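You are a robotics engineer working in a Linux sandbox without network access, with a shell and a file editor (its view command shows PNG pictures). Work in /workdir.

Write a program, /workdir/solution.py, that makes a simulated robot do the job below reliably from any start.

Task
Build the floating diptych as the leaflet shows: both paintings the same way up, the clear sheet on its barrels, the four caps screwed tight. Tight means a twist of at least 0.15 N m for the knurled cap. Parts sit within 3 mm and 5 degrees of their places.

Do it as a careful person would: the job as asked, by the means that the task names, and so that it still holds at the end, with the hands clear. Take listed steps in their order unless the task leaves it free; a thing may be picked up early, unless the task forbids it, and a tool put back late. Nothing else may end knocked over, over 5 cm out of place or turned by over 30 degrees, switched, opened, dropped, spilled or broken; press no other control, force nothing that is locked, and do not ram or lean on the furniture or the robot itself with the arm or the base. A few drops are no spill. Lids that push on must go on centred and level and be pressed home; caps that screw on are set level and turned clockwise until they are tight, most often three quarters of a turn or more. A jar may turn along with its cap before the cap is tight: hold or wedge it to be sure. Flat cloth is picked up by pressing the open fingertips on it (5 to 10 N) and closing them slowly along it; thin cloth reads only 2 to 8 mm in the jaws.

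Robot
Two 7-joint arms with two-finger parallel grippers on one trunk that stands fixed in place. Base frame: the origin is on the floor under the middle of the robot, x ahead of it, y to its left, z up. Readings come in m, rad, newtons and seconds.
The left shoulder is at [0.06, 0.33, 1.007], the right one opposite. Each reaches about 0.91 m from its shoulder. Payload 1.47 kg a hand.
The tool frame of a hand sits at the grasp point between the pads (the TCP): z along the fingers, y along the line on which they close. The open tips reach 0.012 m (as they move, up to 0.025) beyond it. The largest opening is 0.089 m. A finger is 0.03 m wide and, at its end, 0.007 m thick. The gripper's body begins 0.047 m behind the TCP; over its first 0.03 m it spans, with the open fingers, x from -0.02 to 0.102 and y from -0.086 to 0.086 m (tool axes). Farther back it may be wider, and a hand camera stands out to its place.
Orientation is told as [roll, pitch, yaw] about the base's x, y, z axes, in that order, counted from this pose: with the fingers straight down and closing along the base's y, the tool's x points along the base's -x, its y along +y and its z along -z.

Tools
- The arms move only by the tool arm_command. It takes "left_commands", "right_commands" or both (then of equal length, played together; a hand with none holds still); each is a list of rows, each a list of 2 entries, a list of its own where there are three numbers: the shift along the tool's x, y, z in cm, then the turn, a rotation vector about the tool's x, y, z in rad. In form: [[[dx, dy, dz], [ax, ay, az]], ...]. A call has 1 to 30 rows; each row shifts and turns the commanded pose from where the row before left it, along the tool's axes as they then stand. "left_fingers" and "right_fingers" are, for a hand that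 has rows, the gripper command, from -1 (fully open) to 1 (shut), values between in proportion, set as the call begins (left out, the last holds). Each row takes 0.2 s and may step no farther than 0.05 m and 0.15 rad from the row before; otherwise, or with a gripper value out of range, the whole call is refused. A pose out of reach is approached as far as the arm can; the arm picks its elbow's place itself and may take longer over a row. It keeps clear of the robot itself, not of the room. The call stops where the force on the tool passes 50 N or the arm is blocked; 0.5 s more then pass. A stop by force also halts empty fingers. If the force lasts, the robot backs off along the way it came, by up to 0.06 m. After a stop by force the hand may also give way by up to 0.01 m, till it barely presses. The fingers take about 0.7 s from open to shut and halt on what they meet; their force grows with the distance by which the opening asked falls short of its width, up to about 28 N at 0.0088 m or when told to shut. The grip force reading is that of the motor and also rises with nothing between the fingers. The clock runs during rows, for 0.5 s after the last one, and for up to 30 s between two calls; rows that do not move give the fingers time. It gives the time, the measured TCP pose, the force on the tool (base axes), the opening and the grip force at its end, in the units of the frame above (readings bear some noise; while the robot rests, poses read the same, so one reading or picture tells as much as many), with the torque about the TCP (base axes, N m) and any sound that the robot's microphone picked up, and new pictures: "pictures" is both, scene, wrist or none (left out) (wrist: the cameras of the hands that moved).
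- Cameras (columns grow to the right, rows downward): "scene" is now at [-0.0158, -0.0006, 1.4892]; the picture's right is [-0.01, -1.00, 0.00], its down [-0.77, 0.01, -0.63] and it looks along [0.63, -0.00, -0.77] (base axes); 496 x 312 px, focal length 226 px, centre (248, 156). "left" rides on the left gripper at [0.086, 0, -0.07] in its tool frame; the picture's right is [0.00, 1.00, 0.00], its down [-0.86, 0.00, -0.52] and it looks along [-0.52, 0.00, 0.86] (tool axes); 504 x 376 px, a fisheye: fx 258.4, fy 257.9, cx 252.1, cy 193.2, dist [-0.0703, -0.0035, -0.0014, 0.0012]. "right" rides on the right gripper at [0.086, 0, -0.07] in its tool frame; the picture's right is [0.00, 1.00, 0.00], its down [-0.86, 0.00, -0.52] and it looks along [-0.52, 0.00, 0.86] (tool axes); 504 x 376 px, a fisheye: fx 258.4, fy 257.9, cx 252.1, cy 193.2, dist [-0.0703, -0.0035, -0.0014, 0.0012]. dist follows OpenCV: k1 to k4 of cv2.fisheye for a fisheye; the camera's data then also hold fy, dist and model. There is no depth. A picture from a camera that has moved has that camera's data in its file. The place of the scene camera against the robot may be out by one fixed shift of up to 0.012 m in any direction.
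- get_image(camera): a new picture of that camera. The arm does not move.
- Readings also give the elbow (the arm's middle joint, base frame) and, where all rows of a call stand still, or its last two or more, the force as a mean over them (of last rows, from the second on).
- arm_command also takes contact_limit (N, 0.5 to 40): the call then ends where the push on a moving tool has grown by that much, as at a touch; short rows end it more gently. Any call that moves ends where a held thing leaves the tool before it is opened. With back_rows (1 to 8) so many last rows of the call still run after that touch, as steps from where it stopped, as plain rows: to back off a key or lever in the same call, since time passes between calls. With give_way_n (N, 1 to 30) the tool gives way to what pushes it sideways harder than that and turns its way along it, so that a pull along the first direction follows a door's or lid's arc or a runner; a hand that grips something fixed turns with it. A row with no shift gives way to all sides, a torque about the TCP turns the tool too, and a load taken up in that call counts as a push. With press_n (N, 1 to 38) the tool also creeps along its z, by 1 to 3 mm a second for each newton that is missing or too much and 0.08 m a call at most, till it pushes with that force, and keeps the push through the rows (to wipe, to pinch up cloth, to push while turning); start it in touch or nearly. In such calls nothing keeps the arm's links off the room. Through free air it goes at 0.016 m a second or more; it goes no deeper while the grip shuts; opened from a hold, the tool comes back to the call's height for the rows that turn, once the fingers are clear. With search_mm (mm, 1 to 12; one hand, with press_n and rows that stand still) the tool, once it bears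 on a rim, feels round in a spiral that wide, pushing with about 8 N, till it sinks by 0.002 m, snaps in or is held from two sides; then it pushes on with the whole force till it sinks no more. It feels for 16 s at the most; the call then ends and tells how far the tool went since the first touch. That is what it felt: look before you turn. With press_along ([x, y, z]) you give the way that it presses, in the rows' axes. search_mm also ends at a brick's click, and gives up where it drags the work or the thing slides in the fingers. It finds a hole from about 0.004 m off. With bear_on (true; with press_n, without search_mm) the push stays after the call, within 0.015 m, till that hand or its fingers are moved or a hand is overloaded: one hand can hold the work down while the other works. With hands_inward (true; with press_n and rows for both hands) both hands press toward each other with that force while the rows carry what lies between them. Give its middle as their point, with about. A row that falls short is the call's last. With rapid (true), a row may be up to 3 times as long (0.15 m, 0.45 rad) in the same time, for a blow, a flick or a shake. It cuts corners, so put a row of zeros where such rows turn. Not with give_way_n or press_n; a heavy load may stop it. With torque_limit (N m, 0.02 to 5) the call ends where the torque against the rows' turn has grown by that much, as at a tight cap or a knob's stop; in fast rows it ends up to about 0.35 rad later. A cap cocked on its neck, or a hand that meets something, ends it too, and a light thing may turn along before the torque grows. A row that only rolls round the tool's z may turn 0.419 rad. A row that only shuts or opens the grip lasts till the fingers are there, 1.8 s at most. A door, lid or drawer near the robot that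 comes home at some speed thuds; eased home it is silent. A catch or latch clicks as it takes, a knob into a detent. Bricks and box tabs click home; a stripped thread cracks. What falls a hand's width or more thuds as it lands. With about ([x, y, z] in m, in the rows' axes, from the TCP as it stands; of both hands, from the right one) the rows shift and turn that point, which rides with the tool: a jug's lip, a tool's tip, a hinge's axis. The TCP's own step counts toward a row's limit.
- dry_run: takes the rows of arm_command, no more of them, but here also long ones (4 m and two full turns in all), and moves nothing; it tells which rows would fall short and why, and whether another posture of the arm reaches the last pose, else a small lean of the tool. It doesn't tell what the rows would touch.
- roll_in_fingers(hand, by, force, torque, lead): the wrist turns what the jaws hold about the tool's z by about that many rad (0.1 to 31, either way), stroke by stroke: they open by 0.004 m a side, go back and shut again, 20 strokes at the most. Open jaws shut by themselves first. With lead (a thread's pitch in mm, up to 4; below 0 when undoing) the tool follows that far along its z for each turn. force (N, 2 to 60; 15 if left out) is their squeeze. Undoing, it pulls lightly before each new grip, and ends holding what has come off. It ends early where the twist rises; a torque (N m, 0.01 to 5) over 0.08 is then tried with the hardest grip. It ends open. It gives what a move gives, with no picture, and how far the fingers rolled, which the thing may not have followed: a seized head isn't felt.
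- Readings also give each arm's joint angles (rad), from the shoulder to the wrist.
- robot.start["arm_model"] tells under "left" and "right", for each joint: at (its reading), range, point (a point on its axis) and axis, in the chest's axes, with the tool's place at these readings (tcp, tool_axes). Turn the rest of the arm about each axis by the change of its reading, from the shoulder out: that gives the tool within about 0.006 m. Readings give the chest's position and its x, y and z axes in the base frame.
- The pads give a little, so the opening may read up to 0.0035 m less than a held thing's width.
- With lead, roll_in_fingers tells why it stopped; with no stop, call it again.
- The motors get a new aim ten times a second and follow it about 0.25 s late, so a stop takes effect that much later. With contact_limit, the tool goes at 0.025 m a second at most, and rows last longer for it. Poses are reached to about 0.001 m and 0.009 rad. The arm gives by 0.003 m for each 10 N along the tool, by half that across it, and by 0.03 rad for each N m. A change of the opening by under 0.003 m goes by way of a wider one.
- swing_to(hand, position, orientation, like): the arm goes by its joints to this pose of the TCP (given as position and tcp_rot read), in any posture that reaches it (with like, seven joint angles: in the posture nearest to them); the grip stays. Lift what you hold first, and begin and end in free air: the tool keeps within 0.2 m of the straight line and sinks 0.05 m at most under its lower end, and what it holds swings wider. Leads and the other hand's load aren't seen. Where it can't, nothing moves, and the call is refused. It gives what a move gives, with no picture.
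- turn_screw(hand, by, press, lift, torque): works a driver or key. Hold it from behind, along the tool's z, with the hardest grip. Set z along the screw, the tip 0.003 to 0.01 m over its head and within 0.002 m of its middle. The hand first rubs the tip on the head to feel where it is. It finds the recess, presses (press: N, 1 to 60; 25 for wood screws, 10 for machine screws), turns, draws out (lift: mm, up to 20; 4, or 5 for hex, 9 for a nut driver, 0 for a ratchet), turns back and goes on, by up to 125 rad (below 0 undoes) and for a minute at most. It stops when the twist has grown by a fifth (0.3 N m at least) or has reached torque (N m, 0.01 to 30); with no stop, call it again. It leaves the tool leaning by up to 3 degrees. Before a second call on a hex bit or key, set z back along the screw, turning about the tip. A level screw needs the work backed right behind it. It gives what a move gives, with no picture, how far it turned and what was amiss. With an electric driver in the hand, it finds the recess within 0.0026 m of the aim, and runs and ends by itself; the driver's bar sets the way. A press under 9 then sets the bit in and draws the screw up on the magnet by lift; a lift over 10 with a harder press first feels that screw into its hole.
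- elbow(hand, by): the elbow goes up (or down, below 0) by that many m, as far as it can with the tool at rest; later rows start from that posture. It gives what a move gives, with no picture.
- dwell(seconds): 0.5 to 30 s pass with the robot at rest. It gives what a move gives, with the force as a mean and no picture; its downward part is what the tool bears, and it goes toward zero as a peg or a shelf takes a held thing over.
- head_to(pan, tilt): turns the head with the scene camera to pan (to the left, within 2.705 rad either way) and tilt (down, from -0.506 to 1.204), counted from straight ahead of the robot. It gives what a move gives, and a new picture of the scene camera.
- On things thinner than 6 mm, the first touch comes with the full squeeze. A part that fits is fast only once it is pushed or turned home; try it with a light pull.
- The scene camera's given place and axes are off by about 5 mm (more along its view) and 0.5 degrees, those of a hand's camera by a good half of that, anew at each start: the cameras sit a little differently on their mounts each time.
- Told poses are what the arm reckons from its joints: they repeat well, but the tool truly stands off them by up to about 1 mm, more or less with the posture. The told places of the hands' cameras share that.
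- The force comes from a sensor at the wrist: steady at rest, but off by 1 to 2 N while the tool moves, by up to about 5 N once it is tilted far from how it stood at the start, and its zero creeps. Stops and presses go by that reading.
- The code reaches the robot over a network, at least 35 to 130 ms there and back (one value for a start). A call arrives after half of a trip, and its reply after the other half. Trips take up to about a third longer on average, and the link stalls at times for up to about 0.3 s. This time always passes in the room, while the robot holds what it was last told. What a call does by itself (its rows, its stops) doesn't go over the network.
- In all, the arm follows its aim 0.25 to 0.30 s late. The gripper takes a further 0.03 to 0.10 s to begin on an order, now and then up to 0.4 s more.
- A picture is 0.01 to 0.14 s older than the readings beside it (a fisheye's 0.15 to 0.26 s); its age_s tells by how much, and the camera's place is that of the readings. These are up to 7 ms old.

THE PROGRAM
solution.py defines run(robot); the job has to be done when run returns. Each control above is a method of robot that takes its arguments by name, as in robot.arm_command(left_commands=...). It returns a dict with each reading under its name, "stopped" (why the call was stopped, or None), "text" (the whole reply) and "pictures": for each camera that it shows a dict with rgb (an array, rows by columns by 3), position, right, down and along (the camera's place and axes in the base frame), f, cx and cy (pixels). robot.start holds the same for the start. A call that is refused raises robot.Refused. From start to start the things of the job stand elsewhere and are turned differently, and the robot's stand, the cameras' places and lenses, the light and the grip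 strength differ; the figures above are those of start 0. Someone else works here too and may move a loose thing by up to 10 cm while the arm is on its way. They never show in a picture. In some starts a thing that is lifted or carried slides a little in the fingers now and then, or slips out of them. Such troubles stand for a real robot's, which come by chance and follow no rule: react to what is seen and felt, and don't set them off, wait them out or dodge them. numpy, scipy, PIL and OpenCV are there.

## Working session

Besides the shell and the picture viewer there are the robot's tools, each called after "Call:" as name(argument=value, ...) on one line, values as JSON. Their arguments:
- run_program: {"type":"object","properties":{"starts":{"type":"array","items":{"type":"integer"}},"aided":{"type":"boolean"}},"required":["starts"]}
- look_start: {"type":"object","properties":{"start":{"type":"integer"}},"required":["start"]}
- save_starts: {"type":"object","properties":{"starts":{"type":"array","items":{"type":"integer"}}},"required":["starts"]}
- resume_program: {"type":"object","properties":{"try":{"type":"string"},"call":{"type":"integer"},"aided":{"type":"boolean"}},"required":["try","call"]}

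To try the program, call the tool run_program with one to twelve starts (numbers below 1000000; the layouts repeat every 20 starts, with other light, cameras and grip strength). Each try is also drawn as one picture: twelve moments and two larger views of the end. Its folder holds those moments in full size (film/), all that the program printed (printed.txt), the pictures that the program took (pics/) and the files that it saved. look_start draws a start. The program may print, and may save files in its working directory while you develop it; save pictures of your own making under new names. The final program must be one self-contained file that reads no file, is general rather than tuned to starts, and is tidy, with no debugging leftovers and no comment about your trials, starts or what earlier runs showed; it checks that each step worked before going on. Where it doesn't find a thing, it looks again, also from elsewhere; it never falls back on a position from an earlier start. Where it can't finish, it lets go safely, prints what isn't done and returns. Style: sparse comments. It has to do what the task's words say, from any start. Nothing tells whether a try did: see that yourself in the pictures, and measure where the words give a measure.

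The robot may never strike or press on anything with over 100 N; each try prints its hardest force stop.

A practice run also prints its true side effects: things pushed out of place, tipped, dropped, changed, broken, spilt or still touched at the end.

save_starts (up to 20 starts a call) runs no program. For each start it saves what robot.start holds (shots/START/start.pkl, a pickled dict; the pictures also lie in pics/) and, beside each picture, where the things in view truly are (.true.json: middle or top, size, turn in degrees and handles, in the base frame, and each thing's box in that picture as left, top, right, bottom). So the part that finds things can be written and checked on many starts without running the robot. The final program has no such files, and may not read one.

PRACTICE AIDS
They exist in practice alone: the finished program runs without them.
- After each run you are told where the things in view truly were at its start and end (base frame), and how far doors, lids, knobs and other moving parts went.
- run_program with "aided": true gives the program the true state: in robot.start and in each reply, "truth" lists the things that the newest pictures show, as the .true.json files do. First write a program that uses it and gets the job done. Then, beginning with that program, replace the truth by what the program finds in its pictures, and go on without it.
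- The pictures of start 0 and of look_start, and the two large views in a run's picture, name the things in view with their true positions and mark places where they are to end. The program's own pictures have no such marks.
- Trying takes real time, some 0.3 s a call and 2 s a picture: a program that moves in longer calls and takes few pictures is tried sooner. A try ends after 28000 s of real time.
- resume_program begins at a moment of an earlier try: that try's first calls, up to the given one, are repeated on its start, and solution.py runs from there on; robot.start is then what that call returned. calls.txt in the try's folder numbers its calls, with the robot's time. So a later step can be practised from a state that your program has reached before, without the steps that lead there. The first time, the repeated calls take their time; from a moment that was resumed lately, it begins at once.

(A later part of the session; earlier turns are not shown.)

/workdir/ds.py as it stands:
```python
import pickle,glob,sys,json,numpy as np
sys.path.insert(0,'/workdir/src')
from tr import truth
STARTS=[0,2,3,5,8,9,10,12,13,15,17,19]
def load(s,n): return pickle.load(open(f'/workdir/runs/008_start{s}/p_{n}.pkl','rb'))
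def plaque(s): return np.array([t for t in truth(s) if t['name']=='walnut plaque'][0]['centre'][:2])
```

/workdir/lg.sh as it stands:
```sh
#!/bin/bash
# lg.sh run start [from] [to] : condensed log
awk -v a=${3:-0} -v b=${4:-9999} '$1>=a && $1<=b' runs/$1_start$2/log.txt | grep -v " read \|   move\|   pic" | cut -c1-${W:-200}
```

Call:
run_program(starts=[1041,1047,1054,1043,1048,1055,1051,1059], aided=true)

```text
start 1041: the program ran to its end; ended at 1197 s after 592 calls; force stops 1, the hardest at 58 N; side effects: none; picture: runs/024_start1041/film.png
truly, at the start (base frame, m): summer painting middle [0.381, -0.274, 0.756], turned -52.0 degrees; evening painting middle [0.725, -0.136, 0.747], turned -53.0 degrees; clear cover sheet middle [0.525, 0.42, 0.796], turned -90.0 degrees; spacer barrel middle [0.621, -0.075, 0.76], turned 155.0 degrees; spacer barrel middle [0.648, 0.027, 0.76], turned 105.0 degrees; spacer barrel middle [0.657, -0.276, 0.76], turned 66.0 degrees; spacer barrel middle [0.54, -0.072, 0.76], turned 45.0 degrees; knurled cap middle [0.43, -0.375, 0.747], turned -83.0 degrees; knurled cap middle [0.426, 0.003, 0.756], turned -65.0 degrees; knurled cap middle [0.348, -0.091, 0.756], turned 50.0 degrees; knurled cap middle [0.601, -0.328, 0.753], turned -151.0 degrees; blue work board middle [0.505, 0.12, 0.767], turned -90.0 degrees; walnut plaque middle [0.535, 0.12, 0.774], turned -90.0 degrees
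truly, at the end (base frame, m): summer painting middle [0.466, 0.202, 0.781], turned -49.0 degrees; evening painting middle [0.515, 0.146, 0.776], turned -49.0 degrees; clear cover sheet middle [0.49, 0.174, 0.799], turned -49.0 degrees; spacer barrel middle [0.386, 0.203, 0.793], turned -163.0 degrees; spacer barrel middle [0.477, 0.282, 0.792], turned 117.0 degrees; knurled cap middle [0.596, 0.145, 0.801], turned -16.0 degrees; knurled cap middle [0.588, 0.008, 0.756], turned 81.0 degrees; knurled cap middle [0.478, 0.28, 0.814], turned 103.0 degrees; knurled cap middle [0.465, 0.278, 0.756], turned 101.0 degrees
Trouble with setting the evening painting: injected drop.
Trouble with setting the evening painting: the fingers met something on the way down.
Trouble with setting the evening painting: the fingers met something on the way down.
Trouble with setting the evening painting: the fingers met something on the way down.
Trouble with setting the evening painting: the fingers met something on the way down.
Trouble with setting the evening painting: the fingers met something on the way down.
Trouble with setting the evening painting: the fingers met something on the way down.
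Trouble with screwing on cap 1: injected drop.
Trouble with screwing on cap 3: injected drop.
Trouble with screwing on cap 3: injected drop.
Trouble with screwing on cap 3: injected drop.
Trouble with screwing on cap 3: the seat is out of reach with this grip.
Trouble with screwing on cap 3: injected drop.
Trouble with screwing on cap 3: injected drop.
Trouble with screwing on cap 3: stopped in row 9 (right hand): the held thing left the tool; the commanded pose is now the measured one.
Trouble with screwing on cap 3: the fingers met something on the way down.
Trouble with screwing on cap 3: the cap can't be made out.
Trouble with screwing on cap 3: stopped in row 9 (right hand): the held thing left the tool; the commanded pose is now the measured one.
Stopped, as screwing on cap 3 failed 10 times. Not done: screwing on cap 3, screwing on cap 4.

start 1047: the program ran to its end; ended at 1443 s after 755 calls; force stops 0; side effects: none; picture: runs/024_start1047/film.png
truly, at the start (base frame, m): summer painting middle [0.402, -0.081, 0.756], turned 12.0 degrees; evening painting middle [0.61, -0.127, 0.753], turned 109.0 degrees; clear cover sheet middle [0.425, 0.42, 0.796], turned -90.0 degrees; spacer barrel middle [0.52, -0.288, 0.76], turned 152.0 degrees; spacer barrel middle [0.244, -0.135, 0.76], turned -147.0 degrees; spacer barrel middle [0.303, 0.104, 0.76], turned -130.0 degrees; spacer barrel middle [0.448, -0.279, 0.76], turned -84.0 degrees; knurled cap middle [0.407, -0.211, 0.756], turned -79.0 degrees; knurled cap middle [0.226, -0.058, 0.747], turned -50.0 degrees; knurled cap middle [0.317, -0.24, 0.756], turned 124.0 degrees; knurled cap middle [0.568, -0.278, 0.756], turned -29.0 degrees; walnut plaque middle [0.435, 0.12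, 0.774], turned -90.0 degrees; blue work board middle [0.405, 0.12, 0.767], turned -90.0 degrees; diptych leaflet middle [0.713, 0.193, 0.873], turned -86.0 degrees
truly, at the end (base frame, m): summer painting middle [0.451, 0.278, 0.783], turned 0.0 degrees; evening painting middle [0.61, -0.127, 0.753], turned 109.0 degrees; clear cover sheet middle [0.425, 0.42, 0.796], turned -90.0 degrees; spacer barrel middle [0.52, -0.288, 0.76], turned 152.0 degrees; spacer barrel middle [0.244, -0.135, 0.76], turned -147.0 degrees; spacer barrel middle [0.303, 0.104, 0.76], turned -130.0 degrees; spacer barrel middle [0.448, -0.279, 0.76], turned -84.0 degrees; knurled cap middle [0.407, -0.211, 0.756], turned -79.0 degrees; knurled cap middle [0.226, -0.058, 0.747], turned -50.0 degrees; knurled cap middle [0.317, -0.24, 0.756], turned 124.0 degrees; knurled cap middle [0.568, -0.278, 0.756], turned -29.0 degrees
Trouble with setting the summer painting: injected drop.
Trouble with setting the summer painting: injected drop.
Trouble with setting the summer painting: injected drop.
Trouble with setting the summer painting: injected drop.
Trouble with setting the summer painting: no summer is to be seen that a hand can get at.
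Trouble with setting the summer painting: no summer is to be seen that a hand can get at.
Trouble with setting the summer painting: no summer is to be seen that a hand can get at.
Trouble with setting the summer painting: no summer is to be seen that a hand can get at.
Stopped, as setting the summer painting failed 8 times. Not done: setting the summer painting, setting the evening painting, setting barrel 1, setting barrel 2, setting barrel 3, setting barrel 4, laying the sheet, screwing on cap 1, screwing on cap 2, screwing on cap 3, screwing on cap 4.

start 1054: the program ran to its end; ended at 1223 s after 618 calls; force stops 0; side effects: none; picture: runs/024_start1054/film.png
truly, at the start (base frame, m): summer painting middle [0.4, -0.117, 0.756], turned -111.0 degrees; evening painting middle [0.394, 0.022, 0.756], turned -96.0 degrees; clear cover sheet middle [0.525, 0.37, 0.796], turned -90.0 degrees; spacer barrel middle [0.47, -0.336, 0.76], turned 13.0 degrees; spacer barrel middle [0.714, -0.281, 0.751], turned -137.0 degrees; spacer barrel middle [0.641, -0.02, 0.76], turned -90.0 degrees; spacer barrel middle [0.432, -0.207, 0.76], turned -72.0 degrees; knurled cap middle [0.36, -0.203, 0.756], turned -60.0 degrees; knurled cap middle [0.335, -0.256, 0.754], turned 4.0 degrees; knurled cap middle [0.599, -0.171, 0.756], turned -162.0 degrees; knurled cap middle [0.401, -0.328, 0.756], turned -65.0 degrees; blue work board middle [0.505, 0.07, 0.767], turned -90.0 degrees; walnut plaque middle [0.535, 0.07, 0.774], turned -90.0 degrees
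truly, at the end (base frame, m): summer painting middle [0.535, 0.108, 0.77], turned -90.0 degrees; evening painting middle [0.536, 0.033, 0.77], turned -90.0 degrees; clear cover sheet middle [0.525, 0.37, 0.796], turned -90.0 degrees; spacer barrel middle [0.475, 0.161, 0.778], turned 80.0 degrees; spacer barrel middle [0.564, 0.071, 0.783], turned -156.0 degrees; spacer barrel middle [0.595, 0.161, 0.778], turned -13.0 degrees; knurled cap middle [0.36, -0.203, 0.756], turned -60.0 degrees; knurled cap middle [0.335, -0.256, 0.754], turned 4.0 degrees; knurled cap middle [0.599, -0.171, 0.756], turned -162.0 degrees; knurled cap middle [0.401, -0.328, 0.756], turned -65.0 degrees
Trouble with setting barrel 2: stopped in row 10 (right hand): the held thing left the tool; the commanded pose is now the measured one.
Trouble with setting barrel 2: injected drop.
Trouble with setting barrel 2: injected drop.
Trouble with setting barrel 3: injected drop.
Trouble with setting barrel 3: injected drop.
Trouble with setting barrel 3: injected drop.
Trouble with setting barrel 3: stopped in row 13 (right hand): the held thing left the tool; the commanded pose is now the measured one.
Trouble with setting barrel 4: the barrel can't be made out.
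Trouble with setting barrel 4: the barrel can't be made out.
Trouble with setting barrel 4: the barrel can't be made out.
Trouble with setting barrel 4: the barrel can't be made out.
Trouble with setting barrel 4: the barrel can't be made out.
Trouble with setting barrel 4: the barrel can't be made out.
Trouble with setting barrel 4: the barrel can't be made out.
Trouble with setting barrel 4: the barrel can't be made out.
Stopped, as setting barrel 4 failed 8 times. Not done: setting barrel 4, laying the sheet, screwing on cap 1, screwing on cap 2, screwing on cap 3, screwing on cap 4.

start 1043: the program ran to its end; ended at 974 s after 367 calls; force stops 0; side effects: none; picture: runs/024_start1043/film.png
truly, at the start (base frame, m): summer painting middle [0.406, -0.201, 0.756], turned 139.0 degrees; evening painting middle [0.334, -0.008, 0.756], turned -131.0 degrees; clear cover sheet middle [0.475, 0.32, 0.796], turned -90.0 degrees; spacer barrel middle [0.439, -0.437, 0.749], turned -170.0 degrees; spacer barrel middle [0.295, -0.331, 0.76], turned -171.0 degrees; spacer barrel middle [0.301, -0.133, 0.76], turned -118.0 degrees; spacer barrel middle [0.526, -0.286, 0.76], turned 137.0 degrees; knurled cap middle [0.557, -0.226, 0.756], turned -15.0 degrees; knurled cap middle [0.282, -0.175, 0.752], turned -165.0 degrees; knurled cap middle [0.338, -0.427, 0.753], turned -76.0 degrees; knurled cap middle [0.309, -0.282, 0.756], turned 46.0 degrees; walnut plaque middle [0.485, 0.02, 0.774], turned -90.0 degrees; blue work board middle [0.455, 0.02, 0.767], turned -90.0 degrees; diptych leaflet middle [0.74, 0.144, 0.873], turned -93.0 degrees
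truly, at the end (base frame, m): summer painting middle [0.484, 0.058, 0.77], turned -90.0 degrees; evening painting middle [0.485, -0.017, 0.77], turned -90.0 degrees; clear cover sheet middle [0.484, 0.02, 0.791], turned -90.0 degrees; spacer barrel middle [0.424, -0.069, 0.778], turned 68.0 degrees; spacer barrel middle [0.425, 0.111, 0.778], turned -97.0 degrees; spacer barrel middle [0.545, -0.069, 0.778], turned -147.0 degrees; spacer barrel middle [0.545, 0.111, 0.778], turned -164.0 degrees; knurled cap middle [0.544, 0.111, 0.8], turned 26.0 degrees; knurled cap middle [0.544, -0.069, 0.8], turned -117.0 degrees; knurled cap middle [0.424, 0.111, 0.8], turned -29.0 degrees; knurled cap middle [0.424, -0.069, 0.8], turned 57.0 degrees
Trouble with setting barrel 3: injected drop.
Trouble with setting barrel 4: injected drop.
Trouble with screwing on cap 3: injected drop.
The diptych is built.

start 1048: the program ran to its end; ended at 1342 s after 619 calls; force stops 0; side effects: none; picture: runs/024_start1048/film.png
truly, at the start (base frame, m): summer painting middle [0.353, -0.147, 0.756], turned 47.0 degrees; evening painting middle [0.593, -0.332, 0.754], turned 56.0 degrees; clear cover sheet middle [0.425, 0.37, 0.796], turned -90.0 degrees; spacer barrel middle [0.444, -0.091, 0.76], turned 142.0 degrees; spacer barrel middle [0.716, -0.157, 0.751], turned -72.0 degrees; spacer barrel middle [0.55, -0.126, 0.76], turned 128.0 degrees; spacer barrel middle [0.548, -0.252, 0.76], turned 142.0 degrees; knurled cap middle [0.473, -0.259, 0.756], turned 170.0 degrees; knurled cap middle [0.365, -0.356, 0.756], turned 66.0 degrees; knurled cap middle [0.247, -0.285, 0.756], turned 64.0 degrees; knurled cap middle [0.436, -0.402, 0.747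], turned -18.0 degrees; walnut plaque middle [0.435, 0.07, 0.774], turned -90.0 degrees; blue work board middle [0.405, 0.07, 0.767], turned -90.0 degrees; diptych leaflet middle [0.676, 0.125, 0.873], turned -90.0 degrees
truly, at the end (base frame, m): summer painting middle [0.435, 0.107, 0.77], turned -90.0 degrees; evening painting middle [0.434, 0.033, 0.77], turned -90.0 degrees; clear cover sheet middle [0.434, 0.071, 0.791], turned -90.0 degrees; spacer barrel middle [0.495, 0.161, 0.778], turned 173.0 degrees; spacer barrel middle [0.495, -0.02, 0.778], turned 39.0 degrees; spacer barrel middle [0.375, 0.161, 0.778], turned -50.0 degrees; spacer barrel middle [0.375, -0.019, 0.778], turned -135.0 degrees; knurled cap middle [0.495, -0.02, 0.8], turned 139.0 degrees; knurled cap middle [0.374, 0.16, 0.8], turned 101.0 degrees; knurled cap middle [0.494, 0.16, 0.8], turned 92.0 degrees; knurled cap middle [0.465, -0.098, 0.756], turned 96.0 degrees
Trouble with setting the summer painting: injected drop.
Trouble with setting barrel 1: injected drop.
Trouble with setting barrel 2: the fingers missed the barrel.
Trouble with setting barrel 4: injected drop.
Trouble with setting barrel 4: injected drop.
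Trouble with setting barrel 4: injected drop.
Trouble with setting barrel 4: injected drop.
Trouble with laying the sheet: the plaque is not under the sheet.
Trouble with laying the sheet: the plaque is not under the sheet.
Trouble with screwing on cap 3: injected drop.
Trouble with screwing on cap 3: stopped in row 17 (right hand): the held thing left the tool; the commanded pose is now the measured one.
Trouble with screwing on cap 4: there is no free spot on the table.
Trouble with screwing on cap 4: there is no free spot on the table.
Trouble with screwing on cap 4: there is no free spot on the table.
Trouble with screwing on cap 4: there is no free spot on the table.
Trouble with screwing on cap 4: there is no free spot on the table.
Trouble with screwing on cap 4: there is no free spot on the table.
Trouble with screwing on cap 4: there is no free spot on the table.
Trouble with screwing on cap 4: there is no free spot on the table.
Trouble with screwing on cap 4: there is no free spot on the table.
Trouble with screwing on cap 4: the cap slipped out.
Stopped, as screwing on cap 4 failed 10 times. Not done: screwing on cap 4.

start 1055: the program ran to its end; ended at 471 s after 244 calls; force stops 0; side effects: none; picture: runs/024_start1055/film.png
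truly, at the start (base frame, m): summer painting middle [0.279, -0.05, 0.756], turned 17.0 degrees; evening painting middle [0.278, 0.115, 0.756], turned -107.0 degrees; clear cover sheet middle [0.425, 0.42, 0.796], turned -90.0 degrees; spacer barrel middle [0.653, -0.131, 0.751], turned -102.0 degrees; spacer barrel middle [0.212, -0.186, 0.751], turned 116.0 degrees; spacer barrel middle [0.545, 0.009, 0.76], turned 154.0 degrees; spacer barrel middle [0.312, 0.033, 0.76], turned 110.0 degrees; knurled cap middle [0.559, -0.315, 0.756], turned 113.0 degrees; knurled cap middle [0.28, -0.303, 0.756], turned -13.0 degrees; knurled cap middle [0.383, -0.314, 0.756], turned -112.0 degrees; knurled cap middle [0.451, -0.079, 0.756], turned 124.0 degrees; walnut plaque middle [0.435, 0.12, 0.774], turned -90.0 degrees; blue work board middle [0.405, 0.12, 0.767], turned -90.0 degrees; diptych leaflet middle [0.711, 0.179, 0.873], turned -97.0 degrees
truly, at the end (base frame, m): summer painting middle [0.436, 0.156, 0.77], turned -90.0 degrees; evening painting middle [0.435, 0.084, 0.77], turned -90.0 degrees; clear cover sheet middle [0.425, 0.42, 0.796], turned -90.0 degrees; spacer barrel middle [0.495, 0.031, 0.778], turned -60.0 degrees; spacer barrel middle [0.421, 0.212, 0.776], turned 142.0 degrees; spacer barrel middle [0.376, 0.262, 0.76], turned 36.0 degrees; spacer barrel middle [0.334, 0.119, 0.758], turned 148.0 degrees; knurled cap middle [0.559, -0.315, 0.756], turned 113.0 degrees; knurled cap middle [0.28, -0.303, 0.756], turned -13.0 degrees; knurled cap middle [0.383, -0.314, 0.756], turned -112.0 degrees; knurled cap middle [0.451, -0.079, 0.756], turned 124.0 degrees
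Trouble with setting barrel 3: injected drop.
Trouble with setting barrel 3: injected drop.
Trouble with setting barrel 3: injected drop.
Trouble with setting barrel 3: injected drop.
Trouble with setting barrel 3: the barrel slipped out.
Trouble with setting barrel 3: injected drop.
Trouble with setting barrel 3: the fingers missed the barrel.
Trouble with setting barrel 3: the fingers missed the barrel.
Stopped, as setting barrel 3 failed 8 times. Not done: setting barrel 3, setting barrel 4, laying the sheet, screwing on cap 1, screwing on cap 2, screwing on cap 3, screwing on cap 4.

start 1051: the program ran to its end; ended at 900 s after 476 calls; force stops 0; side effects: none; picture: runs/024_start1051/film.png
truly, at the start (base frame, m): summer painting middle [0.413, -0.068, 0.756], turned -92.0 degrees; evening painting middle [0.614, -0.146, 0.756], turned -148.0 degrees; clear cover sheet middle [0.575, 0.42, 0.796], turned -90.0 degrees; spacer barrel middle [0.545, -0.047, 0.76], turned -57.0 degrees; spacer barrel middle [0.411, -0.124, 0.76], turned -103.0 degrees; spacer barrel middle [0.57, -0.4, 0.751], turned -11.0 degrees; spacer barrel middle [0.435, 0.024, 0.76], turned 72.0 degrees; knurled cap middle [0.535, -0.219, 0.756], turned -39.0 degrees; knurled cap middle [0.529, -0.162, 0.756], turned -38.0 degrees; knurled cap middle [0.382, -0.185, 0.752], turned 164.0 degrees; knurled cap middle [0.514, -0.38, 0.747], turned 156.0 degrees; blue work board middle [0.555, 0.12, 0.767], turned -90.0 degrees; walnut plaque middle [0.585, 0.12, 0.774], turned -90.0 degrees
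truly, at the end (base frame, m): summer painting middle [0.585, 0.156, 0.77], turned -91.0 degrees; evening painting middle [0.709, 0.057, 0.756], turned -90.0 degrees; clear cover sheet middle [0.575, 0.42, 0.796], turned -90.0 degrees; spacer barrel middle [0.411, -0.125, 0.76], turned -102.0 degrees; spacer barrel middle [0.57, -0.4, 0.751], turned -11.0 degrees; spacer barrel middle [0.437, 0.03, 0.76], turned 71.0 degrees; knurled cap middle [0.535, -0.219, 0.756], turned -39.0 degrees; knurled cap middle [0.529, -0.162, 0.756], turned -38.0 degrees; knurled cap middle [0.382, -0.185, 0.752], turned 164.0 degrees; knurled cap middle [0.514, -0.38, 0.747], turned 156.0 degrees
Trouble with setting the summer painting: injected drop.
Trouble with setting the summer painting: the fingers met something on the way down.
Trouble with setting the summer painting: the fingers met something on the way down.
Trouble with setting the summer painting: the fingers met something on the way down.
Trouble with setting the evening painting: the seat is out of reach with this grip.
Trouble with setting the evening painting: injected drop.
Trouble with setting the evening painting: no evening is to be seen that a hand can get at.
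Trouble with setting the evening painting: no evening is to be seen that a hand can get at.
Trouble with setting the evening painting: no evening is to be seen that a hand can get at.
Trouble with setting the evening painting: no evening is to be seen that a hand can get at.
Trouble with setting the evening painting: no evening is to be seen that a hand can get at.
Trouble with setting the evening painting: no evening is to be seen that a hand can get at.
Stopped, as setting the evening painting failed 8 times. Not done: setting the evening painting, setting barrel 1, setting barrel 2, setting barrel 3, setting barrel 4, laying the sheet, screwing on cap 1, screwing on cap 2, screwing on cap 3, screwing on cap 4.

start 1059: the program ran to its end; ended at 1252 s after 606 calls; force stops 0; side effects: none; picture: runs/024_start1059/film.png
truly, at the start (base frame, m): summer painting middle [0.422, -0.11, 0.756], turned 113.0 degrees; evening painting middle [0.662, -0.18, 0.756], turned -122.0 degrees; clear cover sheet middle [0.575, 0.32, 0.796], turned -90.0 degrees; spacer barrel middle [0.455, 0.017, 0.76], turned -37.0 degrees; spacer barrel middle [0.688, -0.342, 0.76], turned 175.0 degrees; spacer barrel middle [0.689, 0.031, 0.76], turned -79.0 degrees; spacer barrel middle [0.361, -0.173, 0.749], turned -96.0 degrees; knurled cap middle [0.771, -0.293, 0.747], turned -27.0 degrees; knurled cap middle [0.384, -0.229, 0.753], turned 87.0 degrees; knurled cap middle [0.57, -0.289, 0.756], turned 32.0 degrees; knurled cap middle [0.552, -0.427, 0.753], turned 25.0 degrees; blue work board middle [0.555, 0.02, 0.767], turned -90.0 degrees; walnut plaque middle [0.585, 0.02, 0.774], turned -90.0 degrees
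truly, at the end (base frame, m): summer painting middle [0.585, 0.058, 0.77], turned -90.0 degrees; evening painting middle [0.586, -0.016, 0.77], turned -90.0 degrees; clear cover sheet middle [0.585, 0.019, 0.791], turned -90.0 degrees; spacer barrel middle [0.645, 0.111, 0.778], turned -43.0 degrees; spacer barrel middle [0.525, 0.111, 0.778], turned -132.0 degrees; spacer barrel middle [0.646, -0.069, 0.778], turned -48.0 degrees; spacer barrel middle [0.526, -0.07, 0.778], turned 164.0 degrees; knurled cap middle [0.646, -0.069, 0.8], turned 170.0 degrees; knurled cap middle [0.548, 0.118, 0.8], turned 16.0 degrees; knurled cap middle [0.645, 0.111, 0.8], turned 61.0 degrees; knurled cap middle [0.524, 0.106, 0.805], turned 125.0 degrees
Trouble with setting barrel 3: injected drop.
Trouble with screwing on cap 1: injected drop.
Trouble with screwing on cap 2: injected drop.
Trouble with screwing on cap 2: the cap slipped out.
Trouble with screwing on cap 2: the cap slipped out.
Trouble with screwing on cap 2: stopped in row 14 (right hand): the held thing left the tool; the commanded pose is now the measured one.
Trouble with screwing on cap 2: the cap slipped out.
Trouble with screwing on cap 3: injected drop.
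Trouble with screwing on cap 3: the cap can't be made out in the fingers.
Trouble with screwing on cap 3: injected drop.
Trouble with screwing on cap 3: injected drop.
Trouble with screwing on cap 3: stopped in row 13 (right hand): the held thing left the tool; the commanded pose is now the measured one.
Trouble with screwing on cap 3: injected drop.
Trouble with screwing on cap 3: the cap is not on its seat.
Trouble with screwing on cap 3: the cap can't be made out.
Trouble with screwing on cap 3: the cap can't be made out.
Trouble with screwing on cap 3: the cap can't be made out.
Stopped, as screwing on cap 3 failed 10 times. Not done: screwing on cap 3, screwing on cap 4.
```

```bash
cd /workdir; grep -n "FAULT\|MISHAP" runs/024_start1041/log.txt | cut -c1-170; cat tru.py
```

```text
109:68 FAULT belief [-37.3 40.8 0.0] -0.02944
115:73 FAULT 1 0.056 0.29 [0.5737 -0.0135 0.8287]
116:73 MISHAP setting the evening painting injected drop
136:83 MISHAP setting the evening painting the fingers met something on the way down
154:90 MISHAP setting the evening painting the fingers met something on the way down
171:97 MISHAP setting the evening painting the fingers met something on the way down
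188:104 MISHAP setting the evening painting the fingers met something on the way down
205:111 MISHAP setting the evening painting the fingers met something on the way down
222:118 MISHAP setting the evening painting the fingers met something on the way down
468:263 FAULT 2 0.025 0.31 [0.4883 -0.1614 0.7932]
469:263 MISHAP screwing on cap 1 injected drop
509:283 FAULT belief [67.7 -36.5 0.0] 0.00452
590:337 FAULT 3 0.025 0.35 [0.4598 0.1597 0.8254]
591:337 MISHAP screwing on cap 3 injected drop
622:347 FAULT belief [-14.7 21.4 0.0] 0.03727
628:352 FAULT 4 0.025 0.7 [0.4616 0.1904 0.8266]
629:352 MISHAP screwing on cap 3 injected drop
703:399 FAULT 5 0.025 0.77 [0.5024 -0.0530 0.8169]
704:399 MISHAP screwing on cap 3 injected drop
738:410 FAULT belief [28.7 46.2 0.0] 0.07186
739:410 MISHAP screwing on cap 3 the seat is out of reach with this grip
793:431 FAULT 6 0.025 0.78 [0.5818 0.0029 0.8215]
794:431 MISHAP screwing on cap 3 injected drop
936:486 FAULT 7 0.025 0.35 [0.4757 0.2703 0.8621]
937:486 MISHAP screwing on cap 3 injected drop
977:502 MISHAP screwing on cap 3 stopped in row 9 (right hand): the held thing left the tool; the commanded pose is now the measured one
1022:519 MISHAP screwing on cap 3 the fingers met something on the way down
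1157:559 MISHAP screwing on cap 3 the cap can't be made out
1228:588 MISHAP screwing on cap 3 stopped in row 9 (right hand): the held thing left the tool; the commanded pose is now the measured one
# tru.py run_start from to : changes of the true state as the logged pictures tell it
import sys,pickle,re,numpy as np
run,a,b=sys.argv[1],int(sys.argv[2]),int(sys.argv[3]); known=[]
for l in open(f'runs/{run}/log.txt'):
    m=re.match(r'(\d+)    pic (\d+)',l)
    if m and int(m[1])<=b:
        for t in pickle.load(open(f'runs/{run}/p_{m[2]}.pkl','rb'))[1].get('truth',[]):
            if not re.search('cap|barrel|painting|plaque',t['name']): continue
            if not any(k['name']==t['name'] and np.linalg.norm(np.subtract(k['centre'],t['centre']))<0.004 for k in known):
                known.append(t)
                if int(m[1])>=a: print(m[1],'pic',m[2],t['name'],t['centre'],'yaw',t['yaw'],'tilt',t.get('tilt'))
```

View /workdir/runs/024_start1041/film.png

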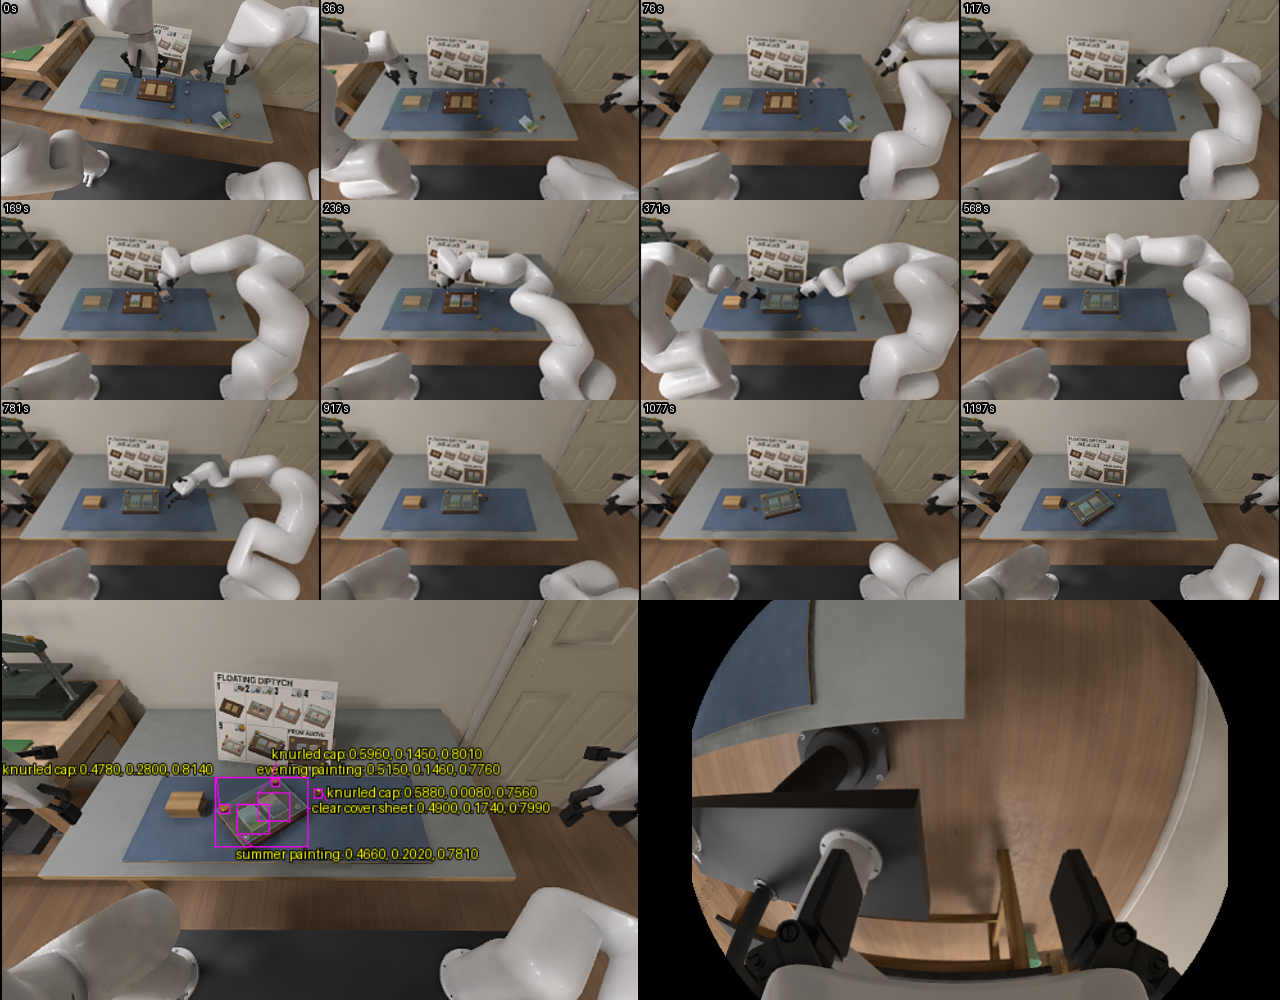

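```bash
cd /workdir && for s in 1047 1048 1051 1054 1055 1059; do echo "== $s"; grep -n "FAULT\|MISHAP" runs/024_start$s/log.txt | cut -d: -f2- | cut -c1-130; done
```

```text
== 1047
61 FAULT 1 0.056 0.1 [0.4252 0.0833 0.8259]
61 MISHAP setting the summer painting injected drop
72 FAULT belief [15.5 22.8 0.0] -0.007056
79 FAULT 2 0.056 0.03 [0.4619 0.1828 0.8259]
79 MISHAP setting the summer painting injected drop
99 FAULT 3 0.056 0.01 [0.4117 0.2132 0.9468]
99 MISHAP setting the summer painting injected drop
117 FAULT 4 0.056 0.27 [0.4304 0.2013 0.8307]
117 MISHAP setting the summer painting injected drop
208 MISHAP setting the summer painting no summer is to be seen that a hand can get at
371 MISHAP setting the summer painting no summer is to be seen that a hand can get at
650 MISHAP setting the summer painting no summer is to be seen that a hand can get at
753 MISHAP setting the summer painting no summer is to be seen that a hand can get at
== 1048
61 FAULT 1 0.056 0.18 [0.4022 0.0078 0.8261]
61 MISHAP setting the summer painting injected drop
117 FAULT 2 0.019 0.83 [0.5173 -0.1470 0.8052]
117 MISHAP setting barrel 1 injected drop
143 MISHAP setting barrel 2 the fingers missed the barrel
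199 FAULT 3 0.019 0.45 [0.5238 -0.1498 0.8019]
199 MISHAP setting barrel 4 injected drop
224 FAULT belief [18.8 -14.6 0.0] -0.09549
232 FAULT 4 0.019 0.82 [0.4949 0.0966 0.9093]
232 MISHAP setting barrel 4 injected drop
258 FAULT 5 0.019 0.72 [0.4755 -0.1075 0.8240]
258 MISHAP setting barrel 4 injected drop
273 FAULT 6 0.019 0.95 [0.4858 -0.1073 0.8274]
273 MISHAP setting barrel 4 injected drop
320 FAULT belief [19.3 -4.7 0.0] -0.05005
324 MISHAP laying the sheet the plaque is not under the sheet
345 FAULT belief [20.4 -44.4 0.0] -0.1476
349 MISHAP laying the sheet the plaque is not under the sheet
419 FAULT belief [-39.9 -51.2 0.0] 0.01953
453 FAULT 7 0.025 0.68 [0.3689 -0.1644 0.7924]
453 MISHAP screwing on cap 3 injected drop
465 MISHAP screwing on cap 3 stopped in row 17 (right hand): the held thing left the tool; the commanded pose is now the measured 
514 MISHAP screwing on cap 4 there is no free spot on the table
525 MISHAP screwing on cap 4 there is no free spot on the table
536 MISHAP screwing on cap 4 there is no free spot on the table
549 MISHAP screwing on cap 4 there is no free spot on the table
560 MISHAP screwing on cap 4 there is no free spot on the table
571 MISHAP screwing on cap 4 there is no free spot on the table
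582 MISHAP screwing on cap 4 there is no free spot on the table
593 MISHAP screwing on cap 4 there is no free spot on the table
604 MISHAP screwing on cap 4 there is no free spot on the table
615 MISHAP screwing on cap 4 the cap slipped out
== 1051
61 FAULT 1 0.056 0.21 [0.4428 -0.0267 0.8257]
61 MISHAP setting the summer painting injected drop
69 MISHAP setting the summer painting the fingers met something on the way down
76 MISHAP setting the summer painting the fingers met something on the way down
83 MISHAP setting the summer painting the fingers met something on the way down
110 FAULT belief [43.6 23.5 0.0] -0.03004
110 MISHAP setting the evening painting the seat is out of reach with this grip
130 FAULT 2 0.056 0.28 [0.6285 0.1142 0.8275]
130 MISHAP setting the evening painting injected drop
194 MISHAP setting the evening painting no evening is to be seen that a hand can get at
250 MISHAP setting the evening painting no evening is to be seen that a hand can get at
306 MISHAP setting the evening painting no evening is to be seen that a hand can get at
362 MISHAP setting the evening painting no evening is to be seen that a hand can get at
418 MISHAP setting the evening painting no evening is to be seen that a hand can get at
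474 MISHAP setting the evening painting no evening is to be seen that a hand can get at
== 1054
97 MISHAP setting barrel 2 stopped in row 10 (right hand): the held thing left the tool; the commanded pose is now the measured on
115 FAULT 1 0.019 0.45 [0.5469 -0.1451 0.8065]
115 MISHAP setting barrel 2 injected drop
131 FAULT 2 0.019 0.94 [0.5417 -0.1330 0.8131]
131 MISHAP setting barrel 2 injected drop
164 FAULT 3 0.019 0.33 [0.5724 0.0566 0.8315]
164 MISHAP setting barrel 3 injected drop
195 FAULT 4 0.018 0.88 [0.4755 0.1610 0.8366]
195 MISHAP setting barrel 3 injected drop
222 FAULT belief [6.2 21.9 0.0] -0.04688
227 FAULT 5 0.019 0.65 [0.4591 -0.1330 0.7975]
227 MISHAP setting barrel 3 injected drop
240 MISHAP setting barrel 3 stopped in row 13 (right hand): the held thing left the tool; the commanded pose is now the measured o
253 FAULT belief [20.4 -16.5 0.0] 0.07585
296 MISHAP setting barrel 4 the barrel can't be made out
344 MISHAP setting barrel 4 the barrel can't be made out
389 MISHAP setting barrel 4 the barrel can't be made out
426 MISHAP setting barrel 4 the barrel can't be made out
463 MISHAP setting barrel 4 the barrel can't be made out
519 MISHAP setting barrel 4 the barrel can't be made out
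557 MISHAP setting barrel 4 the barrel can't be made out
616 MISHAP setting barrel 4 the barrel can't be made out
== 1055
122 FAULT 1 0.019 0.45 [0.3394 0.1077 0.8293]
122 MISHAP setting barrel 3 injected drop
138 FAULT 2 0.019 0.51 [0.4972 0.0649 0.8289]
138 MISHAP setting barrel 3 injected drop
163 FAULT 3 0.019 0.63 [0.5602 0.0675 0.8291]
163 MISHAP setting barrel 3 injected drop
177 FAULT belief [-8.8 33.4 0.0] -0.0435
182 FAULT 4 0.018 0.51 [0.3702 0.2450 0.8369]
182 MISHAP setting barrel 3 injected drop
197 MISHAP setting barrel 3 the barrel slipped out
219 FAULT 5 0.019 0.54 [0.4201 0.2128 0.8304]
219 MISHAP setting barrel 3 injected drop
230 MISHAP setting barrel 3 the fingers missed the barrel
242 MISHAP setting barrel 3 the fingers missed the barrel
== 1059
98 FAULT belief [-49.9 -43.1 0.0] -0.07462
122 FAULT 1 0.014 0.78 [0.5784 -0.0521 0.8293]
122 MISHAP setting barrel 3 injected drop
214 FAULT 2 0.025 0.5 [0.6908 -0.1578 0.8214]
214 MISHAP screwing on cap 1 injected drop
257 FAULT 3 0.025 0.72 [0.7061 -0.1523 0.8209]
257 MISHAP screwing on cap 2 injected drop
268 MISHAP screwing on cap 2 the cap slipped out
278 MISHAP screwing on cap 2 the cap slipped out
290 MISHAP screwing on cap 2 stopped in row 14 (right hand): the held thing left the tool; the commanded pose is now the measured 
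302 MISHAP screwing on cap 2 the cap slipped out
367 FAULT 4 0.025 0.53 [0.5830 -0.1259 0.8267]
367 MISHAP screwing on cap 3 injected drop
377 MISHAP screwing on cap 3 the cap can't be made out in the fingers
394 FAULT 5 0.025 0.74 [0.5351 0.0567 0.8272]
394 MISHAP screwing on cap 3 injected drop
409 FAULT 6 0.025 0.71 [0.5340 0.0978 0.8253]
409 MISHAP screwing on cap 3 injected drop
424 MISHAP screwing on cap 3 stopped in row 13 (right hand): the held thing left the tool; the commanded pose is now the measured 
440 FAULT 7 0.02 0.69 [0.5433 -0.1295 0.8260]
440 MISHAP screwing on cap 3 injected drop
466 MISHAP screwing on cap 3 the cap is not on its seat
501 MISHAP screwing on cap 3 the cap can't be made out
548 MISHAP screwing on cap 3 the cap can't be made out
603 MISHAP screwing on cap 3 the cap can't be made out
```

```bash
cd /workdir && cat rp.py
```

```text
import vt,pickle
from vt import *
def _l(*a):
    print(*[np.round(x,4) if isinstance(x,np.ndarray) else x for x in a])
vt.log=_l
def pic(run,n,mount=None):
    p,l,side,m,state,(tp,tR,w)=pickle.load(open(f'/workdir/runs/{run}/p_{n}.pkl','rb'))
    v=View(p,m if mount is None else mount,Pose(tp,tR),w); v.reply=l; v.side=side; v.state={k:Pose(*x) for k,x in state.items()}; v.m=m; v.pic=p
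    return v
```

```bash
cd /workdir && cat vt.py | head -70; W=230 ./lg.sh 024 1048 495 526; grep -A12 "^505 " runs/024_start1048/log.txt | cut -c1-200 | head -40
```

```text
import glob,sys,os
sys.path.insert(0,'/workdir')
for f in sorted(glob.glob('/workdir/src/[1-4]*_*.py')): exec(compile(open(f).read(),f,'exec'))
from ds import *
from PIL import Image
np.set_printoptions(precision=2,suppress=True,linewidth=170)
def tool_of(l,h): return Pose(np.array(l[h+'_position']),Rotation.from_euler('xyz',l[h+'_tcp_rot']).as_matrix()@tool_axes(PI))
def mk(p,l,h='right',mount=None):
    if 'dist' not in p: return View(p)
    return View(p,mount,tool_of(l,h),l[h+'_width'])
def draw(v,outline,pose,sc=2,crop=None,reach=2,txt=''):
    im=v.image.copy(); im[v.clear==0]=im[v.clear==0]*0.7+[50,0,0]
    im=cv2.resize(im.clip(0,255).astype(np.uint8),None,fx=sc,fy=sc,interpolation=cv2.INTER_CUBIC)
    if outline is not None:
        local,normal,found,w=find_edges(v,pose,outline,reach)
        uv=v.project(pose.at(local)); r=((found-uv)*normal).sum(1)
        for a,ri,wi in zip(uv,r,w):
            cv2.circle(im,tuple(((a+0.5)*sc-0.5).round().astype(int).tolist()),1,(0,255,0) if abs(ri)<0.9 and wi>0.15 else (255,0,0),-1)
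    if crop:
        c=((v.project(pose.p)+0.5)*sc).round().astype(int); k=crop*sc
        im=np.pad(im,((k,k),(k,k),(0,0)))[max(0,c[1]):max(0,c[1])+2*k,max(0,c[0]):max(0,c[0])+2*k]
        im=np.pad(im,((0,2*k-im.shape[0]),(0,2*k-im.shape[1]),(0,0)))
    im=np.ascontiguousarray(im); cv2.putText(im,txt,(2,12),0,0.4,(255,255,0),1)
    return im
def grid(ims,cols,out='/workdir/v/a.png'):
    ims=list(ims); h=max(i.shape[0] for i in ims); w=max(i.shape[1] for i in ims)
    ims=[np.pad(i,((0,h-i.shape[0]),(0,w-i.shape[1]),(0,0))) for i in ims]
    ims+=[np.zeros_like(ims[0])]*(-len(ims)%cols)
    Image.fromarray(np.vstack([np.hstack(ims[i:i+cols]) for i in range(0,len(ims),cols)])).save(out)
def kind_name(kind): return {PAINTING: "P", BARREL: "B", LYING: "L", CAP: "C", WHEEL: "W", FLIPPED: "F"}[kind]
def scene_of(v):
    sc=Scene(); sc.board,sc.plaque,sc.leaflet,sc.sheet=(v.state[k] for k in ('board','plaque','leaflet','sheet')); sc.stand=sc.sheet
    return sc
495 == screwing on cap 4
495 plan cap W [0.4128 -0.1035 0.7614] right 0.04 False lean/twist ([0.0382 0.1450 -0.0000] -0.7482) 0.042
497 examine cap ((C 0.62 0 0.57 23) (W 0.52 0 0.47 19) (W 0.44 0 0.4 16) (W 0.38 0 0.33 13) (W 0.88 0 0.82 33) (W 1.05 0 1 40) (W 1.05 0 1 40) (W 1.03 0 0.97 39) (W 0.66 0 0.6 24) (W 0.38 0 0.33 13) (W 0.4 0 0.35 14) (W 0.5 0 0.45
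497   is cap [0.4121 -0.1030 0.7614] -0.28 0
501 aside cap [0.4648 -0.1050 0.7585] True 0.54 ([1.0316 0.6130 -0.0000] 2.079)
506 plan cap C [0.4646 -0.1049 0.7559] right 0.01 True lean/twist ([0.0000 -0.0000 0.0000] 0.2902) 0.042
508 examine cap ((F 1.01 0 0.95 38) (W 0.5 0 0.45 18) (W 0.59 0 0.55 22) (W 0.44 0 0.4 16) (W 0.34 0 0.3 12) (W 0.36 0 0.33 13) (W 0.39 0 0.35 14) (W 0.53 0 0.47 19) (W 0.57 0 0.53 21) (W 0.54 0 0.53 21) (W 0.51 0 0.5 20) (W 0.44 
508   is cap [0.4648 -0.1055 0.7559] 0.01 0
508 plan cap F [0.4648 -0.1055 0.7559] right 0.09 False lean/twist ([-0.0761 0.1293 0.0000] 0.02401) 0.042
510 examine cap ((F 1.01 0 0.95 38) (W 0.54 0 0.5 20) (W 0.51 0 0.47 19) (W 0.57 0 0.53 21) (W 0.51 0 0.47 19) (W 0.49 0 0.45 18) (W 0.52 0 0.47 19) (W 0.56 0 0.5 20) (W 0.61 0 0.55 22) (W 0.69 0 0.65 26) (W 0.63 0 0.57 23) (W 0.4
510   is cap [0.4651 -0.1054 0.7559] 0 0
514 MISHAP screwing on cap 4 there is no free spot on the table
517 == screwing on cap 4
519 plaque [-2.6 0.1 -0.0] 0.009 1 73
519 plan cap C [0.4651 -0.1045 0.7559] right 0 True lean/twist ([-0.0000 -0.0000 0.0000] -0.2427) 0.042
521 examine cap ((F 1.01 0 0.95 38) (W 0.37 0 0.33 13) (W 0.39 0 0.35 14) (W 0.42 0 0.38 15) (W 0.44 0 0.4 16) (W 0.53 0 0.47 19) (W 0.55 0 0.5 20) (W 0.54 0 0.53 21) (W 0.48 0 0.47 19) (W 0.55 0 0.55 22) (W 0.58 0 0.53 21) (W 0.5
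521   is cap [0.4655 -0.1042 0.7559] -0 0
525 MISHAP screwing on cap 4 there is no free spot on the table
505    move ((r [0.4718 -0.1171 0.7747] (0 0 0) 0 (-0.1 0.3 0.6) 0.0414 q (0 0.78 0.04)))  1140 
506    move ((r [0.4712 -0.1169 0.8419] (-0.6 0.2 0.2) 7 (-0.1 0.3 0.5) 0.0414 q (-0.01 0.62 0.05)))  1141 
506 plan cap C [0.4646 -0.1049 0.7559] right 0.01 True lean/twist ([0.0000 -0.0000 0.0000] 0.2902) 0.042
507    move ((r [0.4652 -0.1046 0.8451] (0.6 0.3 0.8) 3 (0.2 0.7 0.8) 0.0414 q (0.6 0.15 -0.1)))  1145 
508    pic 107 right
508 examine cap ((F 1.01 0 0.95 38) (W 0.5 0 0.45 18) (W 0.59 0 0.55 22) (W 0.44 0 0.4 16) (W 0.34 0 0.3 12) (W 0.36 0 0.33 13) (W 0.39 0 0.35 14) (W 0.53 0 0.47 19) (W 0.57 0 0.53 21) (W 0.54 0 0.53 
508   is cap [0.4648 -0.1055 0.7559] 0.01 0
508 plan cap F [0.4648 -0.1055 0.7559] right 0.09 False lean/twist ([-0.0761 0.1293 0.0000] 0.02401) 0.042
509    move ((r [0.4705 -0.1027 0.8459] (-0.2 -0.6 -0.4) 8 (-0.1 0.4 0.5) 0.0414 q (0.62 0.26 -0.12)))  1147 
510    pic 108 right
510 examine cap ((F 1.01 0 0.95 38) (W 0.54 0 0.5 20) (W 0.51 0 0.47 19) (W 0.57 0 0.53 21) (W 0.51 0 0.47 19) (W 0.49 0 0.45 18) (W 0.52 0 0.47 19) (W 0.56 0 0.5 20) (W 0.61 0 0.55 22) (W 0.69 0 0.65
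510   is cap [0.4651 -0.1054 0.7559] 0 0
511    move ((r [0.4709 -0.1022 0.8051] (-0.2 -0.2 -0.2) 4 (-0.4 0.5 0.9) 0.0414 q (0.65 0.35 -0.15)))  1149 
```

```bash
cd /workdir && W=170 ./lg.sh 024 1059 257 305; python tru.py 024_start1059 250 310
```

```text
257 FAULT 3 0.025 0.72 [0.7061 -0.1523 0.8209]
257 MISHAP screwing on cap 2 injected drop
259 == screwing on cap 2
261 plaque [-0.7 2.5 0.0] 0.0149 0.96 77
261 plan cap C [0.7131 -0.1288 0.7557] right 0.12 True lean/twist ([0.1297 -0.0754 0.0000] 0.7839) 0.042
263 examine cap ((C 0.86 0 0.65 26) (W 0.47 0 0.42 17) (W 0.49 0 0.45 18) (W 0.3 0 0.25 10) (W 0.3 0 0.25 10) (W 0.35 0 0.3 12) (W 0.28 0 0.23 9) (W 0.35 0 0.33 13) (W 0.
263   is cap [0.7138 -0.1286 0.7557] -0.01 0
267 grip rest [1.0288 0.2033 0.0000] 0.84 21 0.0252
268 MISHAP screwing on cap 2 the cap slipped out
270 == screwing on cap 2
272 plaque [0.1596 0.1170 0.0002] 0.0098 0.94 77
272 plan cap C [0.7137 -0.1283 0.7557] right 0.12 True lean/twist ([0.1500 -0.0008 0.0000] 1.319) 0.042
274 examine cap ((C 0.91 0 0.7 28) (C 0.95 0.58 0.8 32) (W 0.61 0 0.55 22) (W 0.53 0 0.47 19) (W 0.5 0 0.45 18) (W 0.44 0 0.4 16) (W 0.38 0 0.35 14) (W 0.35 0 0.3 12) (W 
274   is cap [0.7137 -0.1318 0.7517] -0 0.58
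278 MISHAP screwing on cap 2 the cap slipped out
280 == screwing on cap 2
282 plaque [-0.1199 -0.3294 0.0002] 0.0128 0.94 77
282 plan cap C [0.6951 -0.1302 0.7557] right 0.04 True lean/twist ([-0.0000 -0.0000 0.0000] -1.089) 0.042
284 examine cap ((C 0.9 0 0.7 28) (W 0.55 0 0.53 21) (W 0.59 0 0.57 23) (W 0.59 0 0.57 23) (W 0.58 0 0.57 23) (W 0.61 0 0.6 24) (W 0.62 0 0.6 24) (W 0.47 0 0.45 18) (W 0.
284   is cap [0.6956 -0.1306 0.7557] -0 0
288 grip rest [1.8 -0.1 -0.0] 0.62 15 0.0252
290 MISHAP screwing on cap 2 stopped in row 14 (right hand): the held thing left the tool; the commanded pose is now the measured one
292 == screwing on cap 2
294 plaque [0.2030 -0.2638 0.0001] 0.0122 1 123
294 plan cap C [0.6813 -0.1382 0.7557] right 0.03 True lean/twist ([0.0000 -0.0000 0.0000] 0.215) 0.042
296 examine cap ((C 0.52 0 0.47 19) (W 0.45 0 0.4 16) (W 0.33 0 0.28 11) (W 0.4 0 0.35 14) (W 0.33 0 0.28 11) (W 0.37 0 0.35 14) (W 0.33 0 0.3 12) (W 0.41 0 0.38 15) (W 0
296   is cap [0.6828 -0.1346 0.7612] 1.25 0
296 plan cap W [0.6828 -0.1346 0.7612] right 0.61 False lean/twist ([-0.1424 0.0472 0.0000] 0.8886) 0.042
298 examine cap ((C 0.77 0 0.72 29) (W 0.91 0 0.88 35) (W 0.43 0 0.38 15) (W 0.45 0 0.4 16) (W 0.48 0 0.45 18) (W 0.55 0 0.5 20) (W 0.56 0 0.5 20) (W 0.52 0 0.47 19) (W 0
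298   is cap [0.6829 -0.1341 0.7612] 1.19 0
302 MISHAP screwing on cap 2 the cap slipped out
304 == screwing on cap 2
261 pic 65 knurled cap [0.714, -0.13, 0.756] yaw -24.0 tilt 0
282 pic 70 knurled cap [0.696, -0.131, 0.756] yaw -21.0 tilt 0
294 pic 73 knurled cap [0.683, -0.135, 0.761] yaw 159.0 tilt 87
306 pic 76 knurled cap [0.691, -0.141, 0.761] yaw 157.0 tilt 87
```

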